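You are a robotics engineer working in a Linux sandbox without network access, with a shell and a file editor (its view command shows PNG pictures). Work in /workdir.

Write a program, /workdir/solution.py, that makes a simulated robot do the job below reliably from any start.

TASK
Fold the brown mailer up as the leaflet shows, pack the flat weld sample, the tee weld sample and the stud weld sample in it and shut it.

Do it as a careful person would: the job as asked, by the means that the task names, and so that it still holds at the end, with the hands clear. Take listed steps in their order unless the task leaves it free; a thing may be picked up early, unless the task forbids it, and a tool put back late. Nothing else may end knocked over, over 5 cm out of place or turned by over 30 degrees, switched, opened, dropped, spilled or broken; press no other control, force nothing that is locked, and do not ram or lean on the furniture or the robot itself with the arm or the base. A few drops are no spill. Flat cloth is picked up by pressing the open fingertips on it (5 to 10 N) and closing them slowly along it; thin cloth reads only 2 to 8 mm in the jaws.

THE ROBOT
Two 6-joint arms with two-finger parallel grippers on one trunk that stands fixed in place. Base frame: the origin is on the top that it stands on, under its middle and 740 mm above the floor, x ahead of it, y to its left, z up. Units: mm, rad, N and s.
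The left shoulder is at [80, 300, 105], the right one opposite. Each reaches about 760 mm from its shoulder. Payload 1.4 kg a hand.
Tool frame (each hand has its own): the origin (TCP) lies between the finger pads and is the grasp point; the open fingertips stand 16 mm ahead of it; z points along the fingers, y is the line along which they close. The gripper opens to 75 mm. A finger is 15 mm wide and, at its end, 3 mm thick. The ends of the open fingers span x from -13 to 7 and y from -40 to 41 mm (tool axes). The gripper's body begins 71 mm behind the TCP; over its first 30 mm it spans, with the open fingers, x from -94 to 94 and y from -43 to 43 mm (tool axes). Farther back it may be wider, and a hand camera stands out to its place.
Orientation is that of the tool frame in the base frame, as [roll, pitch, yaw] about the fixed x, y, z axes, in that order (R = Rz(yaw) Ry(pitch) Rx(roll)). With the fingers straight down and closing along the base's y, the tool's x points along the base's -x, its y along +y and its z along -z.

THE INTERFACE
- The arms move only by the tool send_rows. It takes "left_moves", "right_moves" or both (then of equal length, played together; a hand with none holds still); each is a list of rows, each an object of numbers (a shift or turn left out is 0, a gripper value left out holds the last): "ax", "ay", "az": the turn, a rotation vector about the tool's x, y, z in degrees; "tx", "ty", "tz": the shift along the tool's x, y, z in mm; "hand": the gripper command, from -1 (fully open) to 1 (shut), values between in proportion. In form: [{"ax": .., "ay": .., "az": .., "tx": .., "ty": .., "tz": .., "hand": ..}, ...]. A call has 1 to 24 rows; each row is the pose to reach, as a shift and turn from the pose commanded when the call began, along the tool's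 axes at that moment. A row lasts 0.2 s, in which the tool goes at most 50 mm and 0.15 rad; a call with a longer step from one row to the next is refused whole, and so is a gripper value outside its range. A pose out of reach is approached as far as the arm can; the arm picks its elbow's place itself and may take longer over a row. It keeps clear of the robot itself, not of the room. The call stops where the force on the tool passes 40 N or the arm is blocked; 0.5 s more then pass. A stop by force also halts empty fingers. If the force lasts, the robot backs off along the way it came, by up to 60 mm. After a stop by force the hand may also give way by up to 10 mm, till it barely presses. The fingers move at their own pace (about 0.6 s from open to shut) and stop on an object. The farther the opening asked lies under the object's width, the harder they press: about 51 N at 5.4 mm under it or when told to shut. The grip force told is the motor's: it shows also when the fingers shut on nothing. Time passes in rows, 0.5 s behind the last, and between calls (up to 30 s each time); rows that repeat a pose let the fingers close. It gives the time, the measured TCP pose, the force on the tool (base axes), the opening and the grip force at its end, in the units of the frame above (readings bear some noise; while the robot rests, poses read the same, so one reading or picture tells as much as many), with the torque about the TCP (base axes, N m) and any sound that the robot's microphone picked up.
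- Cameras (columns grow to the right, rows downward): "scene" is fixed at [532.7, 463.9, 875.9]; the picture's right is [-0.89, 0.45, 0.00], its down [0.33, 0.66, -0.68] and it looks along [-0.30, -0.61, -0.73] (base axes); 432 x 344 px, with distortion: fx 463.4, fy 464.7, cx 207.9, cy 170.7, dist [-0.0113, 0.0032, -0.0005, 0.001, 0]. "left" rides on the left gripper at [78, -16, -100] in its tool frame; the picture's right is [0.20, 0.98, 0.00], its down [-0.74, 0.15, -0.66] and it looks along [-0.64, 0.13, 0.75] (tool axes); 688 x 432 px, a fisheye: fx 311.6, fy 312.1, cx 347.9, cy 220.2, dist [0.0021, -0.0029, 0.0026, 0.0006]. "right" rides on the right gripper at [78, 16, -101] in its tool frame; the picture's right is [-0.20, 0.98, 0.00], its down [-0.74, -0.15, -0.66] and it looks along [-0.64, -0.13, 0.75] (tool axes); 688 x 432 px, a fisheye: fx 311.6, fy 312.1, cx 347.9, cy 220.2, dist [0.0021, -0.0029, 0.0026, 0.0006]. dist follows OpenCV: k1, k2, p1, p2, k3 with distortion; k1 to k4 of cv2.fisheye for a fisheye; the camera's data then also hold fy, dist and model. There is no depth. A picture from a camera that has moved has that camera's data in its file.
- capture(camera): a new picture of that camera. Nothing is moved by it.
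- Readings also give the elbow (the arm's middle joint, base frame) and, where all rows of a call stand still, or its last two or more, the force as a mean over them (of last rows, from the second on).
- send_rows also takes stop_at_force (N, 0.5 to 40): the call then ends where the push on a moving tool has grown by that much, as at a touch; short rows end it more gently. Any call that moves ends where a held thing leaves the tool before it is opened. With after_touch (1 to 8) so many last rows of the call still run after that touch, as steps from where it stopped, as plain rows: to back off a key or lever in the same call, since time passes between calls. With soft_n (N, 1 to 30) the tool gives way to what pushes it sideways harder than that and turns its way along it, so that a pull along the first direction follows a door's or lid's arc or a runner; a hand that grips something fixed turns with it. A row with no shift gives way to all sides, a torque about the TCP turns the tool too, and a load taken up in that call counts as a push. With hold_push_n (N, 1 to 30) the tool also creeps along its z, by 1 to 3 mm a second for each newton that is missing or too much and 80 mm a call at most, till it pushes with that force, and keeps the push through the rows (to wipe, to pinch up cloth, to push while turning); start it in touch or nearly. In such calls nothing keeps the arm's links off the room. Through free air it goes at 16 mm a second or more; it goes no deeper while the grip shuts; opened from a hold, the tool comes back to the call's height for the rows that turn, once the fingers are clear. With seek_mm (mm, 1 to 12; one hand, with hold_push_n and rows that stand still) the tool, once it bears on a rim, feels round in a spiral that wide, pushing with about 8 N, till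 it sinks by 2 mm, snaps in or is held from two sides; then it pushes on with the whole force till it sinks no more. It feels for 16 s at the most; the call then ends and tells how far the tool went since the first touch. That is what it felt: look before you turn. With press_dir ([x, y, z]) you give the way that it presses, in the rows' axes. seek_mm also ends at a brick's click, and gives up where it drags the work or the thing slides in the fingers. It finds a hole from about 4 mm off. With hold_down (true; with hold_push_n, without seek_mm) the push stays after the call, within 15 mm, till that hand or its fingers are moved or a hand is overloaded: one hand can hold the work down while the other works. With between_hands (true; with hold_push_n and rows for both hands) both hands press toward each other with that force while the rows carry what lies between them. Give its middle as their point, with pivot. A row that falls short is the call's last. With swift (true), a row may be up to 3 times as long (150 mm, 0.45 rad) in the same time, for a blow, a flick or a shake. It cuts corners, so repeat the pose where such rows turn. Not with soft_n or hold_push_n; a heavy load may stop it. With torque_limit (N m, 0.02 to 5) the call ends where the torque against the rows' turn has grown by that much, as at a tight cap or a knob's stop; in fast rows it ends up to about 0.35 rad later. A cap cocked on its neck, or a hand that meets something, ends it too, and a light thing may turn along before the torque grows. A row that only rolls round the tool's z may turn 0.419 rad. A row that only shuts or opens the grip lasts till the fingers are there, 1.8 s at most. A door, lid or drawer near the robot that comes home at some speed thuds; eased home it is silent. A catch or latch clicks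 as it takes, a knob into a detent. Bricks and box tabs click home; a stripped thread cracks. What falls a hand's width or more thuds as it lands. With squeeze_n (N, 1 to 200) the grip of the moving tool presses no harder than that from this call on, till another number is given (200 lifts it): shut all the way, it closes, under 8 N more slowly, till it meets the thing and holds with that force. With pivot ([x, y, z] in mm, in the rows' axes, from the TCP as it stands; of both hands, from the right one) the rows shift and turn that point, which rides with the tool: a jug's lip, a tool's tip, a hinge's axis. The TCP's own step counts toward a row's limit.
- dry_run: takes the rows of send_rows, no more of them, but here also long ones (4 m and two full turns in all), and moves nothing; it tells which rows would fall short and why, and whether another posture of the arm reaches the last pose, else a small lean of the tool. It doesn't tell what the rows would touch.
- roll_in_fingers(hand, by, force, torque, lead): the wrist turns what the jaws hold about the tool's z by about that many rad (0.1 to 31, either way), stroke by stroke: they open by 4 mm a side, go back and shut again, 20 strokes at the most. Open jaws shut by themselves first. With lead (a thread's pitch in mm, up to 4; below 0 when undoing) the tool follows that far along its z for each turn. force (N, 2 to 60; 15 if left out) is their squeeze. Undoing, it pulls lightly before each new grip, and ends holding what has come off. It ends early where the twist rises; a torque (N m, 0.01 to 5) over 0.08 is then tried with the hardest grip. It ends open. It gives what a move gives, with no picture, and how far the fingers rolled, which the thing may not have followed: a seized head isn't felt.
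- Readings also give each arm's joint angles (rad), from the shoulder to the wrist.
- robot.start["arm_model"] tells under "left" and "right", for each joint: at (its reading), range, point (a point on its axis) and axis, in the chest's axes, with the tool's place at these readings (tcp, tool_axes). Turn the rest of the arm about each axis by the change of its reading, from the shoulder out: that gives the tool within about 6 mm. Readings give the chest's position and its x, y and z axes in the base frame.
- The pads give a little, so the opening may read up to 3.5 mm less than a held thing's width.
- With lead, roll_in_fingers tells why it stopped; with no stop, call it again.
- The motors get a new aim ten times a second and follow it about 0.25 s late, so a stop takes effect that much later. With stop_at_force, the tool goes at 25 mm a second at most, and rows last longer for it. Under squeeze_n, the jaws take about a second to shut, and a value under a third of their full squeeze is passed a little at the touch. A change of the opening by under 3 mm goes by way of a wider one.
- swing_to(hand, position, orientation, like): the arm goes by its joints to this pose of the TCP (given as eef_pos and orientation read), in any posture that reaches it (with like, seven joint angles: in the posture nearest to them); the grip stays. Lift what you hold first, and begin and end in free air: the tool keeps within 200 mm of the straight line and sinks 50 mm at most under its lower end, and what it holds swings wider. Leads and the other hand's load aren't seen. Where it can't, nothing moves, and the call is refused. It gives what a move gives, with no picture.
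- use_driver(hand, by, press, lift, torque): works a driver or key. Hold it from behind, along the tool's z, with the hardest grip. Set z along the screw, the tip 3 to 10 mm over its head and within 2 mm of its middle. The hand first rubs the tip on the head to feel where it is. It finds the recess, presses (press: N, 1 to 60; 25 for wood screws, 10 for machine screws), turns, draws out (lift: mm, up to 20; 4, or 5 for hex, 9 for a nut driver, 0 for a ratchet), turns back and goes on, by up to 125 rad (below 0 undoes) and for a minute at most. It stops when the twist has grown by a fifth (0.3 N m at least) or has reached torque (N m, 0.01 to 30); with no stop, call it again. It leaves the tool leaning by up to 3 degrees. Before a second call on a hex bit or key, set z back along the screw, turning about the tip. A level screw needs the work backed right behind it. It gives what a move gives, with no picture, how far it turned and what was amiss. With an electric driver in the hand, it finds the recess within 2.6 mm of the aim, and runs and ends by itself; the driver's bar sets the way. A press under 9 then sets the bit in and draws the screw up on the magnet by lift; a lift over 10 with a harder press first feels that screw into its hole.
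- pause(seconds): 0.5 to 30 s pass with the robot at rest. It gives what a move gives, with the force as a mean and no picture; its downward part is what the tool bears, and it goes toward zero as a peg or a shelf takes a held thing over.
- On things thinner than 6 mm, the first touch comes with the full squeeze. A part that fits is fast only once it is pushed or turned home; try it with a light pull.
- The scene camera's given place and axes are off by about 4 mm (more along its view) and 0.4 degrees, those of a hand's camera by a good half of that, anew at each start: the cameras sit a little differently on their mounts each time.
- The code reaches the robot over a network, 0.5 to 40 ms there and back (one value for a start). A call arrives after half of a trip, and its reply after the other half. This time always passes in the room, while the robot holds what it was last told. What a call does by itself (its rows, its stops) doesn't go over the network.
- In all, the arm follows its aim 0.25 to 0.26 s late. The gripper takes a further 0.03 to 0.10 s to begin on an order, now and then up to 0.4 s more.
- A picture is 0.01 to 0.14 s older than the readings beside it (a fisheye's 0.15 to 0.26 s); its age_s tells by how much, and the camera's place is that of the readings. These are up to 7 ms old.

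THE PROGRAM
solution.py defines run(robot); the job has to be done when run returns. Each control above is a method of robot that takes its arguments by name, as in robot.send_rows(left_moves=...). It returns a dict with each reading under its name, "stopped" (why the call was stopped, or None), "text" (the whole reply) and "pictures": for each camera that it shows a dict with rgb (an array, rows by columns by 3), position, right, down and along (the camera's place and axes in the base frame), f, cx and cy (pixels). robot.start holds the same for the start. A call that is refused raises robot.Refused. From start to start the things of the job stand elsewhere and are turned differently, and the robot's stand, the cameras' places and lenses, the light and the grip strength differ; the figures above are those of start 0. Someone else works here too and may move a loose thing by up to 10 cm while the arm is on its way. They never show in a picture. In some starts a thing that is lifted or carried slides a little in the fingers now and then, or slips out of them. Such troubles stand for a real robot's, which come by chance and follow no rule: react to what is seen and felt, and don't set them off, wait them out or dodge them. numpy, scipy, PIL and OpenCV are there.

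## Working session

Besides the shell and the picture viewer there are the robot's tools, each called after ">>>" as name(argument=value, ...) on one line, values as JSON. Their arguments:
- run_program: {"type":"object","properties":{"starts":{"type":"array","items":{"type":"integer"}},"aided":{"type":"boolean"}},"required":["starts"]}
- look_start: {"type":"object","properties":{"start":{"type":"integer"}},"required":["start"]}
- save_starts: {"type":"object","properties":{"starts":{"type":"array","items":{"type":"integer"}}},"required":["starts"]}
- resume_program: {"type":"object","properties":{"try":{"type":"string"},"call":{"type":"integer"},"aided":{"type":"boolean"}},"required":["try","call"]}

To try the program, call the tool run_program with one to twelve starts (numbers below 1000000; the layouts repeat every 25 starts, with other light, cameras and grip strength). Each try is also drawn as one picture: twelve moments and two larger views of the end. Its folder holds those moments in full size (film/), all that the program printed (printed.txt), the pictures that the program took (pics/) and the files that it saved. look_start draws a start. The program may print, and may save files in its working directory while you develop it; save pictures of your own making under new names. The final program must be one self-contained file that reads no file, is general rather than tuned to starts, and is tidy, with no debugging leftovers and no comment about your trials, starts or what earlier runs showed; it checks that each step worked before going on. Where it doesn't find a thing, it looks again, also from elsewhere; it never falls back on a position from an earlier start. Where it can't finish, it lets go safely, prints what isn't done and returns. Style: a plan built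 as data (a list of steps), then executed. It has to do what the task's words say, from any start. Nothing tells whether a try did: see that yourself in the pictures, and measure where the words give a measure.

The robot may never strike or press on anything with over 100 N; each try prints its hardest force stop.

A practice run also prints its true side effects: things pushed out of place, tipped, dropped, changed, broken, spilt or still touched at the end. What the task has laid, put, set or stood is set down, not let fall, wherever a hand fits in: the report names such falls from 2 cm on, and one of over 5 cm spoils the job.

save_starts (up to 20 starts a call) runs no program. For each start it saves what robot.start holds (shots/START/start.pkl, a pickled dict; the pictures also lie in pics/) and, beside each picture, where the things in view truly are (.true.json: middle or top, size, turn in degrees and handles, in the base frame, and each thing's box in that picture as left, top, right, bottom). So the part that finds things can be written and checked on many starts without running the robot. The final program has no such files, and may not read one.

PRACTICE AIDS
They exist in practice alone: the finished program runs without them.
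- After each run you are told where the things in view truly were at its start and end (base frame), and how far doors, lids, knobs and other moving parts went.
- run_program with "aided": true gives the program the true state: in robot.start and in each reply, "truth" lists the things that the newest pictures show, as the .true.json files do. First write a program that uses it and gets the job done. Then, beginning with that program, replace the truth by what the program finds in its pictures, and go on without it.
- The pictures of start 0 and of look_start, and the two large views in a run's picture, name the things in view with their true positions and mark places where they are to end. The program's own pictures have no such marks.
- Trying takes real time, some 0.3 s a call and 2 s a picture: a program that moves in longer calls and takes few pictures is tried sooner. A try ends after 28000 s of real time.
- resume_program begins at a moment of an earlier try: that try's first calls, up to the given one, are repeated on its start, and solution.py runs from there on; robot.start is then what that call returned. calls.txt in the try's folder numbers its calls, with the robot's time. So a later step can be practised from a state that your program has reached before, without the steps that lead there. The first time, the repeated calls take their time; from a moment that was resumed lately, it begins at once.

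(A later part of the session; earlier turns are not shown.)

```bash
cd /workdir; ls; wc -l src/*
```

```text
__pycache__
dev
pics
runs
shots
solution.py
src
start0
   89 src/a_geom.py
   71 src/b_box.py
  146 src/c_arm.py
  187 src/d_rig.py
   68 src/e_view.py
  401 src/f_eyes.py
  192 src/g_job.py
   21 src/h_pack.py
 1175 total
```

```bash
cd /workdir; cat src/a_geom.py src/b_box.py src/c_arm.py
```

```text
"""Fold a roll-end mailer, pack three weld samples in it and shut it."""
import re
from copy import copy
from types import SimpleNamespace

import cv2
import numpy as np
from scipy.ndimage import maximum_filter1d
from scipy.spatial import ConvexHull
from scipy.spatial.transform import Rotation

UP = np.array([0.0, 0.0, 1.0])
HANDS = ("left", "right")


class Trouble(Exception):
    """A step did not work."""


# ---------------------------------------------------------------- geometry

def sind(a):
    return np.sin(np.radians(a))


def cosd(a):
    return np.cos(np.radians(a))


def unit(v):
    v = np.asarray(v, float)
    return v / np.linalg.norm(v)


def rotation(vector):
    return cv2.Rodrigues(np.asarray(vector, float))[0]


def turn_of(matrix):
    return Rotation.from_matrix(matrix).as_rotvec()


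def rigid(matrix=np.eye(3), point=(0, 0, 0)):
    out = np.eye(4)
    out[:3, :3], out[:3, 3] = matrix, point
    return out


def shift(x=0.0, y=0.0, z=0.0):
    return rigid(point=(x, y, z))


def turn(axis, degrees, about=(0, 0, 0)):
    matrix = rotation(unit(axis) * np.radians(degrees))
    return rigid(matrix, about - matrix @ about)


def pose(point, z, x):
    """The frame at a point with the given z axis and its x axis as near to x as can be."""
    z = unit(z)
    x = unit(x - z * np.dot(x, z))
    return rigid(np.column_stack([x, np.cross(z, x), z]), point)


def planar(x, y, yaw):
    return shift(x, y) @ turn(UP, yaw)


def inverse(frame):
    return rigid(frame[:3, :3].T, -frame[:3, :3].T @ frame[:3, 3])


def apply(frame, points):
    return np.asarray(points, float) @ frame[:3, :3].T + frame[:3, 3]


def between(a, b, part):
    matrix = a[:3, :3] @ rotation(turn_of(a[:3, :3].T @ b[:3, :3]) * part)
    return rigid(matrix, a[:3, 3] + (b[:3, 3] - a[:3, 3]) * part)


def apart(a, b):
    """Distance in mm and angle in degrees between two frames."""
    return np.linalg.norm(a[:3, 3] - b[:3, 3]), np.degrees(np.linalg.norm(turn_of(a[:3, :3].T @ b[:3, :3])))


def wrap(degrees, period=360):
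    return (degrees + period / 2) % period - period / 2


# ---------------------------------------------------------------- the mailer
# Mailer frame: origin under the middle of the floor panel, y toward the lid, z up.

CARD = 3.0


def mirrored(half):
    return half + [(-x, y) for x, y in reversed(half)]


def make_panels():
    """name: (parent, point on the crease, outward direction, outline), all in the flat blank."""
    ear = [(85, 110.4), (108, 109.2), (133, 95), (133, 59), (129, 54.4), (85, 54.4)]
    panels = {
        "floor": (None, (0, 0), (1, 0), mirrored([(88.2, -51.6), (88.2, 51.5)])),
        "front": ("floor", (0, -51.6), (0, -1), mirrored(
            [(3.5, -104), (8, -107.6), (9.5, -112.8), (86, -112.8), (86, -51.6)])),
        "back": ("floor", (0, 51.5), (0, 1), mirrored([(86, 51.5), (86, 112.4)])),
        "lid": ("back", (0, 112.4), (0, 1), mirrored([(78.5, 112.4), (78.5, 212)])),
        "tuck": ("lid", (0, 212), (0, 1), mirrored(
            [(73.3, 212), (73.3, 248), (70.6, 258), (63.3, 265.3), (53.3, 268)])),
    }
    for side, sign in (("+", 1), ("-", -1)):
        for name, parent, x, y, outline in (
                ("wing", "lid", 77.1, 171, [(77.1, 115), (92, 119), (104, 127), (118, 141), (129.6, 157),
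                                            (129.4, 186), (82, 205), (77.1, 205)]),
                ("back ear", "back", 85, 82, ear),
                ("front ear", "front", 85, -82, [(x, -y) for x, y in ear]),
                ("outer", "floor", 88.2, 0, [(88.2, -52.6), (149.3, -52.6), (149.3, 52.6), (88.2, 52.6)]),
                ("top", "outer" + side, 149.3, 0, [(149.3, -50), (156.2, -50), (156.2, 50), (149.3, 50)]),
                ("inner", "top" + side, 156.2, 0, [(156.2, -49.5), (215.5, -46.5), (215.5, -9), (218.5, -8),
                                                   (218.5, 8), (215.5, 9), (215.5, 46.5), (156.2, 49.5)])):
            panels[name + side] = (parent, (sign * x, y), (sign, 0), [(sign * a, b) for a, b in outline])
    return panels


PANELS = make_panels()
HINGES = [name for name in PANELS if name != "floor"]
# Crease frames: x away from the crease along the flat panel, y along the crease, z out of the inner face.
CREASE = {name: pose((*point, CARD / 2), UP, np.array([*out, 0.0])) for name, (_, point, out, _) in PANELS.items()}


def fold(degrees):
    """A fold about a crease, in that crease's frame."""
    c, s = cosd(degrees), sind(degrees)
    return np.array([[c, 0, -s, 0], [0, 1, 0, 0], [s, 0, c, 0], [0, 0, 0, 1]])


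class Mailer:
    """Where the mailer lies and how far each crease is folded."""

    def __init__(self, place=(0, 0, 0), angles=None):
        self.place = np.array(place, float)
        self.angles = dict.fromkeys(HINGES, 0.0) | (angles or {})
        self.frame = planar(*self.place)
        self.moved = {"floor": self.frame}
        for name in HINGES:
            self.moved[name] = self.flap(name) @ inverse(CREASE[name])
        self.panels = np.array(list(self.moved.values()))  # from the flat blank to where each panel now is

    def but(self, angles):
        return Mailer(self.place, self.angles | angles)

    def crease(self, name):
        """The crease's frame, fixed to the parent panel."""
        return self.moved[PANELS[name][0]] @ CREASE[name]

    def flap(self, name):
        """The crease's frame, fixed to the panel itself."""
        return self.crease(name) @ fold(self.angles[name])

# ---------------------------------------------------------------- the arms
# All hand poses are those of the point between the fingertips, with the tool's axes.

JOINTS = [0, 1, 3, 4, 5, 6]
FINGERTIP = shift(1.5, 0, 16)
HALF_TURN = turn(UP, 180)
STRAIGHT_ELBOW = 0.45
STIFFNESS = np.array([300, 450, 450, 11, 12, 11.0])  # N m / rad, of the joints' servos
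FLEX = np.array([0, 0.5, 0, 10, 10, 10]) / 1000  # rad / N m, unseen by the motors
POLE = np.array([(0, 0, 20, 50), (0, 0, 60, 40)] + [(0, 0, z, 20) for z in range(100, 600, 30)], float)


def hand_spheres(width, side):
    """The hand as spheres (x, y, z, radius) in the tool frame."""
    spheres = [(-80, 0, -102, 15), (10, 4 * side, -118, 8), (35, 8 * side, -113, 8), (58, 12 * side, -108, 8),
               (81, 16 * side, -103, 16)]
    spheres += [(-44, 0, z, 31) for z in (-110, -140, -172)] + [(x, 0, -76, 18) for x in (-5, -42, -78)]
    for sign in (-1, 1):
        spheres += [(x, sign * max(32, width / 2 + 20), -74, 17) for x in (-5, -42, -78)]
        spheres += [(x, sign * (width / 2 + r - 2), z, r) for x, z, r in (
            (4, 13, 3), (-2, 13, 3), (3, 5, 4), (-7, 5, 4), (2, -7, 6), (-15, -7, 6), (0, -24, 9), (-26, -24, 9),
            (-3, -45, 13), (-28, -45, 13), (-50, -50, 11))]
    return np.array(spheres, float)


def clearance(a, b):
    return (np.linalg.norm(a[:, None, :3] - b[None, :, :3], axis=2) - a[:, None, 3] - b[None, :, 3]).min()


class Arm:
    """One arm's kinematics, with the errors of its joints and its footing that the pictures have shown."""

    def __init__(self, start, name):
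        model, chest = start["arm_model"][name], np.array(start["chest position"])
        self.name, self.side = name, 1 if name == "right" else -1
        self.home = np.array(model["at"])[JOINTS]
        self.range = np.array(model["range"])[JOINTS]
        self.range[2, 0] = STRAIGHT_ELBOW
        self.points = np.array(model["point"])[JOINTS] + chest
        self.axes = np.array([unit(axis) for axis in np.array(model["axis"])[JOINTS]])
        u, _, v = np.linalg.svd(np.array(model["tool_axes"]).T)
        self.tool = rigid(u @ v, np.array(model["tcp"]) + chest)
        self.offsets, self.footing = np.zeros(6), np.eye(4)
        self.trim = np.zeros(6)
        self.joints = self.home
        self.read(start)
        self.commanded, self.goal = self.tcp, self.tip()

    def read(self, reply):
        name = self.name
        self.tcp = rigid(Rotation.from_euler("xyz", reply[name + "_orientation"]).as_matrix(),
                         reply[name + "_eef_pos"])
        self.joints = self.solve(self.tcp, np.array(reply[name + "_joint angles"])[JOINTS])[0]
        self.width = reply[name + "_width"]
        self.force = np.array(reply[name + "_contact_force"])

    def chain(self, q):
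        """The tool frame, and each joint's point and axis."""
        matrix, offset, points, axes = np.eye(3), np.zeros(3), [], []
        for point, axis, angle in zip(self.points, self.axes, q - self.home):
            points.append(matrix @ point + offset)
            axes.append(matrix @ axis)
            matrix = matrix @ rotation(axis * angle)
            offset = points[-1] - matrix @ point
        return rigid(matrix, offset) @ self.tool, np.array(points), np.array(axes)

    def solve(self, tcp, q, slack=0.4, stiff=200):
        """Joint angles near q, and up to some slack past their ends, for a tool frame; and the error left."""
        low, high = self.range[:, 0] - slack, self.range[:, 1] + slack
        low[2] = self.range[2, 0]
        for _ in range(60):
            now, points, axes = self.chain(q)
            error = np.r_[tcp[:3, 3] - now[:3, 3], stiff * turn_of(tcp[:3, :3] @ now[:3, :3].T)]
            jacobian = np.vstack([np.cross(axes, now[:3, 3] - points).T, stiff * axes.T])
            free = np.ones(6, bool)
            for _ in range(2):
                step = (jacobian * free).T @ np.linalg.solve(jacobian * free @ jacobian.T + 9 * np.eye(6), error)
                free &= ~((q <= low) & (step < 0) | (q >= high) & (step > 0))
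            if np.abs(step).max() < 1e-4:
                break
            q = np.clip(q + step * min(1, 0.4 / np.abs(step).max()), low, high)
        return q, error

    def within(self, q):
        return np.clip(q, self.range[:, 0] + 0.012, self.range[:, 1] - 0.012)

    def sag(self, q):
        """How far the links' weight bends the joints beyond their readings."""
        tcp, points, axes = self.chain(q)
        masses = ((1.3, points[1:3].mean(0), 2), (1.0, points[2:4].mean(0), 3), (0.45, points[3:5].mean(0), 4),
                  (0.4, points[5], 5), (0.8, apply(tcp, (-35, 0, -80)), 6))
        torque = np.zeros(6)
        for mass, middle, n in masses:
            torque[:n] -= 9.81e-3 * mass * np.cross(axes[:n], middle - points[:n])[:, 2]
        return FLEX * torque

    def tip(self, q=None):
        """Where the fingertips truly are at these readings."""
        q = self.joints if q is None else q
        return self.footing @ self.chain(q + self.offsets + self.sag(q))[0] @ FINGERTIP

    def readings_for(self, tip):
        """The readings at which the fingertips are at a pose, and the room left to the joints' ends."""
        tcp, q = inverse(self.footing) @ tip @ inverse(FINGERTIP), self.home.copy()
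        away = tcp[:3, 3] - 200 * tcp[:3, 2] - self.points[0]
        q[0] = self.axes[0, 2] * np.arctan2(away[1], away[0])
        now, _, axes = self.chain(q)
        q[5] = np.clip(turn_of(tcp[:3, :3] @ now[:3, :3].T) @ axes[5], -2, 2)
        q, error = self.solve(tcp, q)
        q = q - self.offsets - self.sag(q)
        return q, min(*(q - self.range[:, 0]), *(self.range[:, 1] - q), 0.5 - np.linalg.norm(error) / 2)

    def nearest(self, tip, q):
        """Readings near q for a pose, the hand leaning where a joint is at its end; and how far they miss it."""
        bend = self.offsets + self.sag(q)
        true = copy(self)
        true.home, true.tool = self.home - bend, self.tool @ FINGERTIP
        q, error = true.solve(inverse(self.footing) @ tip, self.within(q), -0.012, 15)
        return q, np.linalg.norm(error[:3])

    def lean_for(self, q, point, force):
        """How far the command has to lead the joints for the hand to push with a force at a point."""
        _, points, axes = self.chain(q)
        return np.cross(axes, point - points) @ force / 1000 / STIFFNESS

    def spheres(self, q=None, width=None):
        """The whole arm as spheres."""
        tcp, points, axes = self.chain((self.joints if q is None else q) + self.offsets)
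        tcp, points = self.footing @ tcp, apply(self.footing, points)
        hand = hand_spheres(self.width if width is None else width, self.side)
        motor = axes[4] * np.sign((points[4] - points[5]) @ axes[4])
        wrist = points[4] - motor * ((points[4] - points[5]) @ motor)
        links = [(*(wrist + 55 * motor), 34), (*(wrist + 82 * motor), 34), (*points[3], 46),
                 (*((points[3] + wrist + 50 * motor) / 2), 36), (*points[2], 48)]
        links += [(*(points[2] + (points[3] - points[2]) * part), 38) for part in (0.2, 0.4, 0.6, 0.8)]
        links += [(*(points[1] + (points[2] - points[1]) * part), 36) for part in (0.8, 0.6, 0.4, 0.2)]
        links += [(*points[1], 48), (*points[0][:2], 40, 45)]
        return np.vstack([np.c_[apply(tcp, hand[:, :3]), hand[:, 3]], links])

    def margin(self, q, obstacles, width):
        """The room left in a posture: to obstacles, to the table and between the hand and the arm's own root."""
        spheres = self.spheres(q, width)
        hand, root = spheres[:-13], spheres[-5:]
        return min(clearance(spheres, obstacles), clearance(hand, root) - 15,
                   10 + min(z - radius for _, _, z, radius in spheres[:-1] if radius > 14))
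```

```bash
cd /workdir; cat src/d_rig.py src/g_job.py
```

```text
# ---------------------------------------------------------------- moving

ROW_MM, ROW_DEGREES = 42, 7.5
GIVE = 0.12  # mm / N, of the links and pads
NO_PUSH = np.zeros(3)


def other(hand):
    return HANDS[hand == "left"]


class Rig:
    """Moves the fingertips to poses in the base frame."""

    def __init__(self, robot):
        self.robot = robot
        self.arms = {hand: Arm(robot.start, hand) for hand in HANDS}
        self.push = dict.fromkeys(HANDS, NO_PUSH)
        self.loaded = dict.fromkeys(HANDS, False)
        self.sounds = []

    def take(self, reply):
        for arm in self.arms.values():
            arm.read(reply)
        self.sounds += [str(value) for key, value in reply.items() if "sound" in key or "heard" in key]
        return reply

    def spheres(self):
        return np.vstack([POLE] + [arm.spheres() for arm in self.arms.values()])

    def send(self, hand, frames, widths=None, **options):
        """Plays tool frames, one a row, with one opening or one for each. Gives why that ended early, or None."""
        arm = self.arms[hand]
        rows = []
        for before, frame, width in zip([arm.commanded] + frames, frames, np.broadcast_to(widths, len(frames))):
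            mm, degrees = apart(before, frame)
            n = int(max(mm / 48, degrees / 8.3)) + 1
            rows += [(between(before, frame, (i + 1) / n), width) for i in range(n)]
        for first in range(0, len(rows), 24):
            moves = []
            for frame, width in rows[first:first + 24]:
                step = inverse(arm.commanded) @ frame
                values = np.r_[step[:3, 3], np.degrees(turn_of(step[:3, :3]))]
                moves.append(dict(zip(("tx", "ty", "tz", "ax", "ay", "az"), values.tolist())))
                if width is not None:
                    moves[-1]["hand"] = float(1 - np.clip(width, 0, 75) / 37.5)
            reply = self.take(self.robot.send_rows(**{hand + "_moves": moves}, **options))
            arm.commanded = frame
            stop = reply["stopped"] or next((str(value) for key, value in reply.items() if "reach" in key), None)
            if stop and "left the tool" in stop and not self.loaded[hand]:
                arm.commanded = arm.tcp
                done = first + int(re.search(r"row (\d+)", stop).group(1)) - 1
                return self.send(hand, *map(list, zip(*rows[done:])), **options)
            if stop:
                arm.commanded, arm.goal, arm.trim, self.push[hand] = arm.tcp, arm.tip(), np.zeros(6), NO_PUSH
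                return stop
        return None

    def command(self, hand, tip, push, near):
        """The joint command for the fingertips to be at a pose and push with a force."""
        arm = self.arms[hand]
        q, miss = arm.nearest(shift(*(GIVE * push)) @ tip, near)
        if miss > 15:
            raise Trouble("a pose is out of the %s arm's reach" % hand)
        return arm.within(q + arm.trim + arm.lean_for(q, tip[:3, 3], push))

    def move(self, hand, tips, widths=None, push=NO_PUSH, mm=30, degrees=6, rest=0, **options):
        """Goes in straight lines through poses; the push is reached at the first of them."""
        arm = self.arms[hand]
        rows, q, push = [], arm.joints, np.asarray(push, float)
        for tip, width in zip(tips, np.broadcast_to(widths, len(tips))):
            distance, angle = apart(arm.goal, tip)
            n = int(max(distance / mm, angle / degrees, np.linalg.norm(push - self.push[hand]) / 7)) + 1
            for part in np.arange(1, n + 1) / n:
                q = self.command(hand, between(arm.goal, tip, part), self.push[hand] * (1 - part) + push * part, q)
                rows.append((arm.chain(q)[0], width))
            arm.goal, self.push[hand] = tip, push
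        return self.send(hand, *map(list, zip(*rows, *rows[-1:] * rest)), **options)

    def grip(self, hand, width, squeeze=200):
        """Works the jaws where the hand stands. Gives the opening."""
        arm = self.arms[hand]
        self.send(hand, [arm.commanded] * 2, width, squeeze_n=squeeze)
        return arm.width

    def settle(self, hand, mm=2):
        """Leads the command until the soft joints have the fingertips at their goal."""
        arm = self.arms[hand]
        for _ in range(3):
            error = arm.nearest(arm.goal, arm.joints)[0] - arm.joints
            if max(apart(arm.tip(), arm.tip(arm.joints + error))) < mm:
                break
            arm.trim = np.clip(arm.trim + 0.75 * error, -0.08, 0.08)
            self.move(hand, [arm.goal], push=self.push[hand], rest=1)

    def rise(self, hand, height, width=None):
        """Straight up till the fingertips have that height."""
        arm = self.arms[hand]
        arm.trim = np.zeros(6)
        if arm.goal[2, 3] < height - 8:
            self.move(hand, [shift(z=height - arm.goal[2, 3]) @ arm.goal], width)

    def route(self, hand, last, over, width):
        """Joint angles, one set a row, on a clear way to a posture that keeps the fingertips above a height."""
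        arm = self.arms[hand]
        first = arm.solve(arm.commanded, arm.joints)[0]
        middle = (first + last) / 2
        others = np.vstack([POLE, self.arms[other(hand)].spheres()])
        floor = min(over, arm.tip(first)[2, 3], arm.tip(last)[2, 3])
        outward = unit((arm.tip(middle)[:3, 3] - arm.points[0]) * (1, 1, 0))
        detours = [way * out + UP * up for out, up in ((0, 30), (60, 30), (120, 30), (0, 90), (-60, 30))
                   for way in (outward, np.array([1.0, 0, 0]))]
        vias = [middle] + [arm.nearest(shift(*detour) @ arm.tip(middle), middle)[0] for detour in detours[1:]]

        def margin(q):
            return min(arm.margin(q, others, width), arm.tip(q)[2, 3] - floor + 35)

        enough, tried = min(22, margin(first), margin(last)) - 2, []
        for via in vias + [np.r_[middle[0], arm.home[1:5], middle[5]]]:
            way = []
            for a, b in ((first, via), (via, last)):
                tips = [arm.tip(q) for q in np.linspace(a, b, 5)]
                mm, degrees = 4 * np.max(list(map(apart, tips, tips[1:])), 0)
                way += list(np.linspace(a, b, int(max(mm / ROW_MM, degrees / ROW_DEGREES)) + 2)[1:])
            tried.append((min(map(margin, way)), way))
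            if tried[-1][0] > enough:
                break
        return max(tried, key=lambda pair: pair[0])[1]

    def travel(self, hand, tip, width=None, over=110, push=NO_PUSH):
        """Goes by the joints to a pose, with the fingertips kept above a height on the way."""
        arm = self.arms[hand]
        for extra in (0, 30, 60):
            self.rise(hand, over + extra)
            arm.trim, self.push[hand] = np.zeros(6), NO_PUSH
            last = arm.nearest(shift(z=max(0, over - tip[2, 3])) @ tip, arm.readings_for(tip)[0])[0]
            way = self.route(hand, last, over + extra, max(arm.width, width or 0))
            arm.goal = arm.tip(last)
            stop = self.send(hand, [arm.chain(q)[0] for q in way], width, squeeze_n=200)
            if not stop or apart(arm.tip(), arm.tip(last))[0] < 25:
                break
        else:
            raise Trouble("the %s hand was stopped on its way: %s" % (hand, stop))
        if apart(arm.goal, tip)[0] > 1 or push.any():
            self.move(hand, [tip], push=push)

    def make_way(self, hand, tips):
        """Swings the other arm aside, as far as these poses need it."""
        arm, idle = self.arms[hand], self.arms[other(hand)]
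        needed = [arm.within(arm.readings_for(tip)[0]) for tip in tips]
        needed += [arm.joints + (needed[0] - arm.joints) * part for part in (0.33, 0.67)]
        taken = np.vstack([arm.spheres(q, 75) for q in needed])
        if clearance(idle.spheres(), taken) > 70:
            return
        for degrees in range(5, 90, 16):
            out = apply(turn(UP, -degrees * idle.side), (1, 0, 0))
            aside = pose(idle.points[0] * (1, 1, 0) + 270 * out + 140 * UP, 0.2 * out - UP, -out)
            if clearance(idle.spheres(idle.readings_for(aside)[0]), taken) > 80:
                break
        self.travel(idle.name, aside, over=130)

    def wait(self, seconds):
        self.take(self.robot.pause(seconds=seconds))

    def room(self, hand, tips, obstacles=POLE, width=20):
        """How well an arm can take these poses: the least margin of its joints (rad / 100) and to obstacles (mm)."""
        arm, least, before = self.arms[hand], np.inf, None
        for tip in tips:
            q, room = arm.readings_for(tip)
            if room < -0.3 or before is not None and np.abs(q - before).max() > 2.6:
                return -99
            least, before = min(least, 100 * room + 4, arm.margin(q, obstacles, width)), q
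        return least

    def choose(self, ways, hands=HANDS, obstacles=POLE, width=20):
        """From ways, which map keys to poses, the better ones first: a hand, a key and the hand's way round."""
        tried = []
        for key, tips in ways.items():
            tried += [(self.room(hand, [tip @ flip for tip in tips], obstacles, width), hand, key, flip)
                      for hand in hands for flip in (np.eye(4), HALF_TURN)]
            room, *best = max(tried, key=lambda option: option[0])
            if room > 12:
                break
        if room < -8:
            raise Trouble("neither arm has room for this step")
        return best

# ---------------------------------------------------------------- folding

ALONG = np.array([0.0, 1.0, 0.0])
# name: (creases, length, how far inside the crease the card is pinned, where along the crease that may be)
FLAPS = {"front": (["front"], 61, 11, (25, -25, 50, -50)), "tuck": (["tuck"], 56, 11, (0, 25, -25, 45, -45))}
for side in "+-":
    FLAPS |= {"wing" + side: (["wing" + side], 52.5, 12, (0, 6, -6)),
              "inner" + side: (["top" + side, "inner" + side], 59.3, 2, (22, -22))}
SAMPLES = {"flat": (30, 4), "tee": (10, 1), "stud": (13, 1)}


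def astride(crease, at, tilt, width, inside):
    """The inner fingertip on the parent panel by a crease, the jaws spanning the flap, tilted over it."""
    return crease @ shift(-inside, at, CARD / 2) @ fold(tilt) @ pose((width / 2, 0, 0), -UP, ALONG)


def clasp(crease, at, angle, radius):
    """The jaws about a flap, pointing at its crease."""
    return crease @ shift(0, at, 0) @ fold(angle) @ pose((radius, 0, 0), (-1, 0, 0), ALONG)


class Job:
    def __init__(self, robot):
        self.rig = Rig(robot)
        self.eyes = Eyes(self.rig)
        self.eyes.state[PART["place"]] = 300, 0, 0

    @property
    def mailer(self):
        return self.eyes.mailer

    def obstacles(self, *worked):
        """The pole and the edges of the standing panels, but for those being worked, as spheres."""
        points = outline(self.mailer)
        free = np.array([not set(lineage(name)) & set(worked) for name in PANELS])[OWNER] & (points[:, 2] > 12)
        return np.vstack([POLE, np.c_[points, np.full(len(points), -3)][free][::2]])

    def see(self, hand):
        """Looks at the mailer from where a hand stands, else from higher up, else with the fixed camera."""
        if self.eyes.look(hand):
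            return
        self.rig.rise(hand, self.rig.arms[hand].goal[2, 3] + 50)
        self.eyes.disturb(10, 4)
        if not self.eyes.look(hand):
            raise Trouble("the mailer isn't where it was")

    def find_mailer(self):
        eyes = self.eyes
        for hand in HANDS:
            eyes.see_fingers(View(self.rig.robot.start["pictures"][hand]), hand)
        if not eyes.locate(eyes.take("scene"), "scene", 480, 180):
            raise Trouble("the mailer isn't to be seen")

    def survey(self, hand):
        """Looks at the mailer from several sides, which shows how far the arm's readings are off."""
        rig, base = self.rig, self.rig.arms[hand].points[0] * (1, 1, 0)
        for roll, tilt, back in ((0, 8, 70), (80, 12, 60), (0, 35, 200), (-80, 12, 60)):
            aim = apply(self.mailer.frame, (0, 40, 0))
            ahead = unit(aim - base)
            facing = apply(turn(UP, roll), ahead)
            away = aim - back * facing - base
            reaches = sorted(range(220, 500, 40), key=lambda reach: abs(reach - np.linalg.norm(away)))
            tips = (pose(base + unit(away) * reach + 130 * UP, ahead * sind(lean) - UP * cosd(lean), -facing)
                    for reach in reaches for lean in (tilt, tilt + 12))
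            tip = next((tip for tip in tips if rig.room(hand, [tip], width=75) > 12), None)
            if tip is not None:
                rig.make_way(hand, [tip])
                rig.travel(hand, tip, 75, over=120)
                self.eyes.look(hand)

    def hold_flap(self, hand, name, hold, radius):
        """Grips a standing flap from above, at a pose in the mailer's frame."""
        rig = self.rig
        rig.travel(hand, shift(z=85 - radius) @ self.mailer.frame @ hold, 60, over=100)
        self.see(hand)
        rig.move(hand, [self.mailer.frame @ hold], rest=1)
        if not 1 < rig.grip(hand, 0) < 6:
            raise Trouble("the %s hand has missed the %s" % (hand, name))

    def drag(self, goal, slack=12):
        """Takes the mailer to a place by its front wall."""
        rig, here = self.rig, self.mailer.place
        way = np.r_[np.subtract(goal, here)[:2], wrap(goal[2] - here[2])]
        if np.hypot(*way[:2]) < slack and abs(way[2]) < slack / 3:
            return
        places = [planar(*(here + way * part)) for part in np.linspace(0, 1, 7)]
        holds = {at: clasp(CREASE["front"], at, 90, 42) for at in (25, -25, 60, -60)}
        hand, at, flip = rig.choose({at: [place @ hold for place in places] for at, hold in holds.items()})
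        hold = holds[at] @ flip
        rig.make_way(hand, [place @ hold for place in places])
        self.hold_flap(hand, "front", hold, 42)
        before = rig.arms[hand].tip()
        rig.move(hand, [shift(z=2) @ place @ hold for place in places[1:]] + [places[-1] @ hold], mm=22, degrees=5,
                 rest=1)
        self.eyes.carried(rig.arms[hand].tip() @ inverse(before))
        rig.grip(hand, 50)
        rig.rise(hand, 90)

    def raise_flap(self, name, wanted):
        """Prises a flat flap up with one hand and creases it, so that it stands by itself."""
        rig, (names, length, inside, spots) = self.rig, FLAPS[name]
        crease = self.mailer.crease(name)
        ways = {(at, end): [astride(crease, at, -3, 75, inside), astride(crease, at, 46, 55, inside),
                            clasp(crease, at, 100, length - 20), clasp(crease, at, end, length - 20)]
                for end in (151, 143, 132, 120) if end > wanted + 65 for at in spots}
        hand, (at, end), flip = rig.choose(ways, obstacles=self.obstacles(*names))
        rig.make_way(hand, [tip @ flip for tip in ways[at, end]])
        rig.travel(hand, shift(z=70) @ astride(crease, at, 0, 75, 10) @ flip, 75, over=90)
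        for attempt in range(8):
            self.see(hand)
            angle = sum(self.mailer.angles[n] for n in names)
            if angle > wanted:
                return
            crease = self.mailer.crease(name) @ shift(y=at)
            if angle < 32:
                guess = self.prise(hand, crease, flip, angle, length, inside)
                self.eyes.expect(name, guess, 8)
                self.eyes.loosen(names[:-1], 3)
            else:
                guess = self.overfold(hand, crease, flip, angle, length, end)
                for n in names:
                    self.eyes.expect(n, guess / len(names), 14 / len(names))
            if name == "front" and guess > 70:
                self.eyes.loosen(["front ear+", "front ear-"], 8)
            self.eyes.disturb(5, 1.5)
            rig.move(hand, [shift(z=45 + 0.5 * guess) @ astride(crease, 0, 0, 75, 5) @ flip], 75)
        raise Trouble("the %s doesn't stay up" % name)

    def prise(self, hand, crease, flip, angle, length, inside):
        """One finger pins the card by the crease and the other lifts the flap's edge. Gives the likely set."""
        rig, arm, down = self.rig, self.rig.arms[hand], -19 * UP
        reach = length * cosd(angle)
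        inside = min(inside, 69.5 - reach)
        opening = min(75, reach + inside + 7)

        def at(tilt, width):
            return astride(crease, 0, tilt, width, inside) @ flip

        rig.move(hand, [shift(z=10 + length * sind(angle)) @ at(-3, opening)], opening, rest=1)
        rig.settle(hand)
        rig.move(hand, [shift(z=3) @ at(-3, opening)], mm=8)
        rig.move(hand, [at(-3, opening)], push=down, mm=4, rest=1)
        shut = reach - 18
        rig.grip(hand, shut, 14 if angle < 12 else 10)
        for tilt in (20, 33, 46) if angle < 12 else (25, 46):
            rig.move(hand, [at(tilt, arm.width)], push=down, degrees=3)
            if arm.width < shut + 4:
                break
        else:
            rig.wait(6)
        widths = np.linspace(arm.width, 75, int((75 - arm.width) / 4) + 2)[1:]
        rig.move(hand, [at(tilt, width) for width in widths], widths, push=down, rest=1, squeeze_n=200)
        rig.move(hand, [shift(z=15) @ at(tilt, 75)])
        return 0.6 * (angle + tilt) - 3

    def grab(self, hand, crease, flip, angle, length):
        """Closes the rising jaws on a slanting flap's end, which stands it up. Gives the radius of the grip."""
        rig, arm = self.rig, self.rig.arms[hand]

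        def at(slant, overlap):
            tip = length * sind(slant) - overlap
            middle = (tip * cosd(slant) / sind(slant) + length * cosd(slant)) / 2
            return crease @ pose((middle, 0, tip), -UP, ALONG) @ flip

        height = max(4, length * sind(angle) - 22)
        slants = np.linspace(angle, 90, 60)
        spans = 2.5 + (length * sind(slants) - height) * cosd(slants) / sind(slants)
        overlap = length * sind(angle) - height
        rig.move(hand, [shift(z=overlap + 8) @ at(angle, overlap), at(angle, overlap)], min(75, spans[0] + 24), rest=1)
        width = rig.grip(hand, max(0, spans[0] - 9), 9)
        slant = slants[np.abs(spans - width).argmin()]
        overlap = min(26, length * sind(slant) - height)
        widths = np.linspace(max(width, 3), 3, int(width / 3.5) + 2)[1:]
        tips = [at(np.degrees(np.arctan2(overlap, width - 3)), overlap) for width in widths]
        rig.move(hand, tips, np.maximum(widths - 5, 0), mm=8, squeeze_n=16)
        rig.grip(hand, 0)
        return length - overlap

    def overfold(self, hand, crease, flip, angle, length, end):
        """Folds a flap far over between the jaws and holds it till its crease has set. Gives the likely set."""
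        rig = self.rig
        radius = self.grab(hand, crease, flip, min(angle, 88), length)
        caught = 1.2 < rig.arms[hand].width < 3.9
        if caught:
            arc = [clasp(crease, 0, a, radius) @ flip for a in np.linspace(90, end, 5)]
            rig.move(hand, arc[1:], degrees=5.1)
            rig.wait(14)
            rig.move(hand, arc[-2::-1], degrees=7.7)
        rig.grip(hand, 50)
        rig.rise(hand, length + 15)
        return 0.58 * end if caught else angle + 5
```

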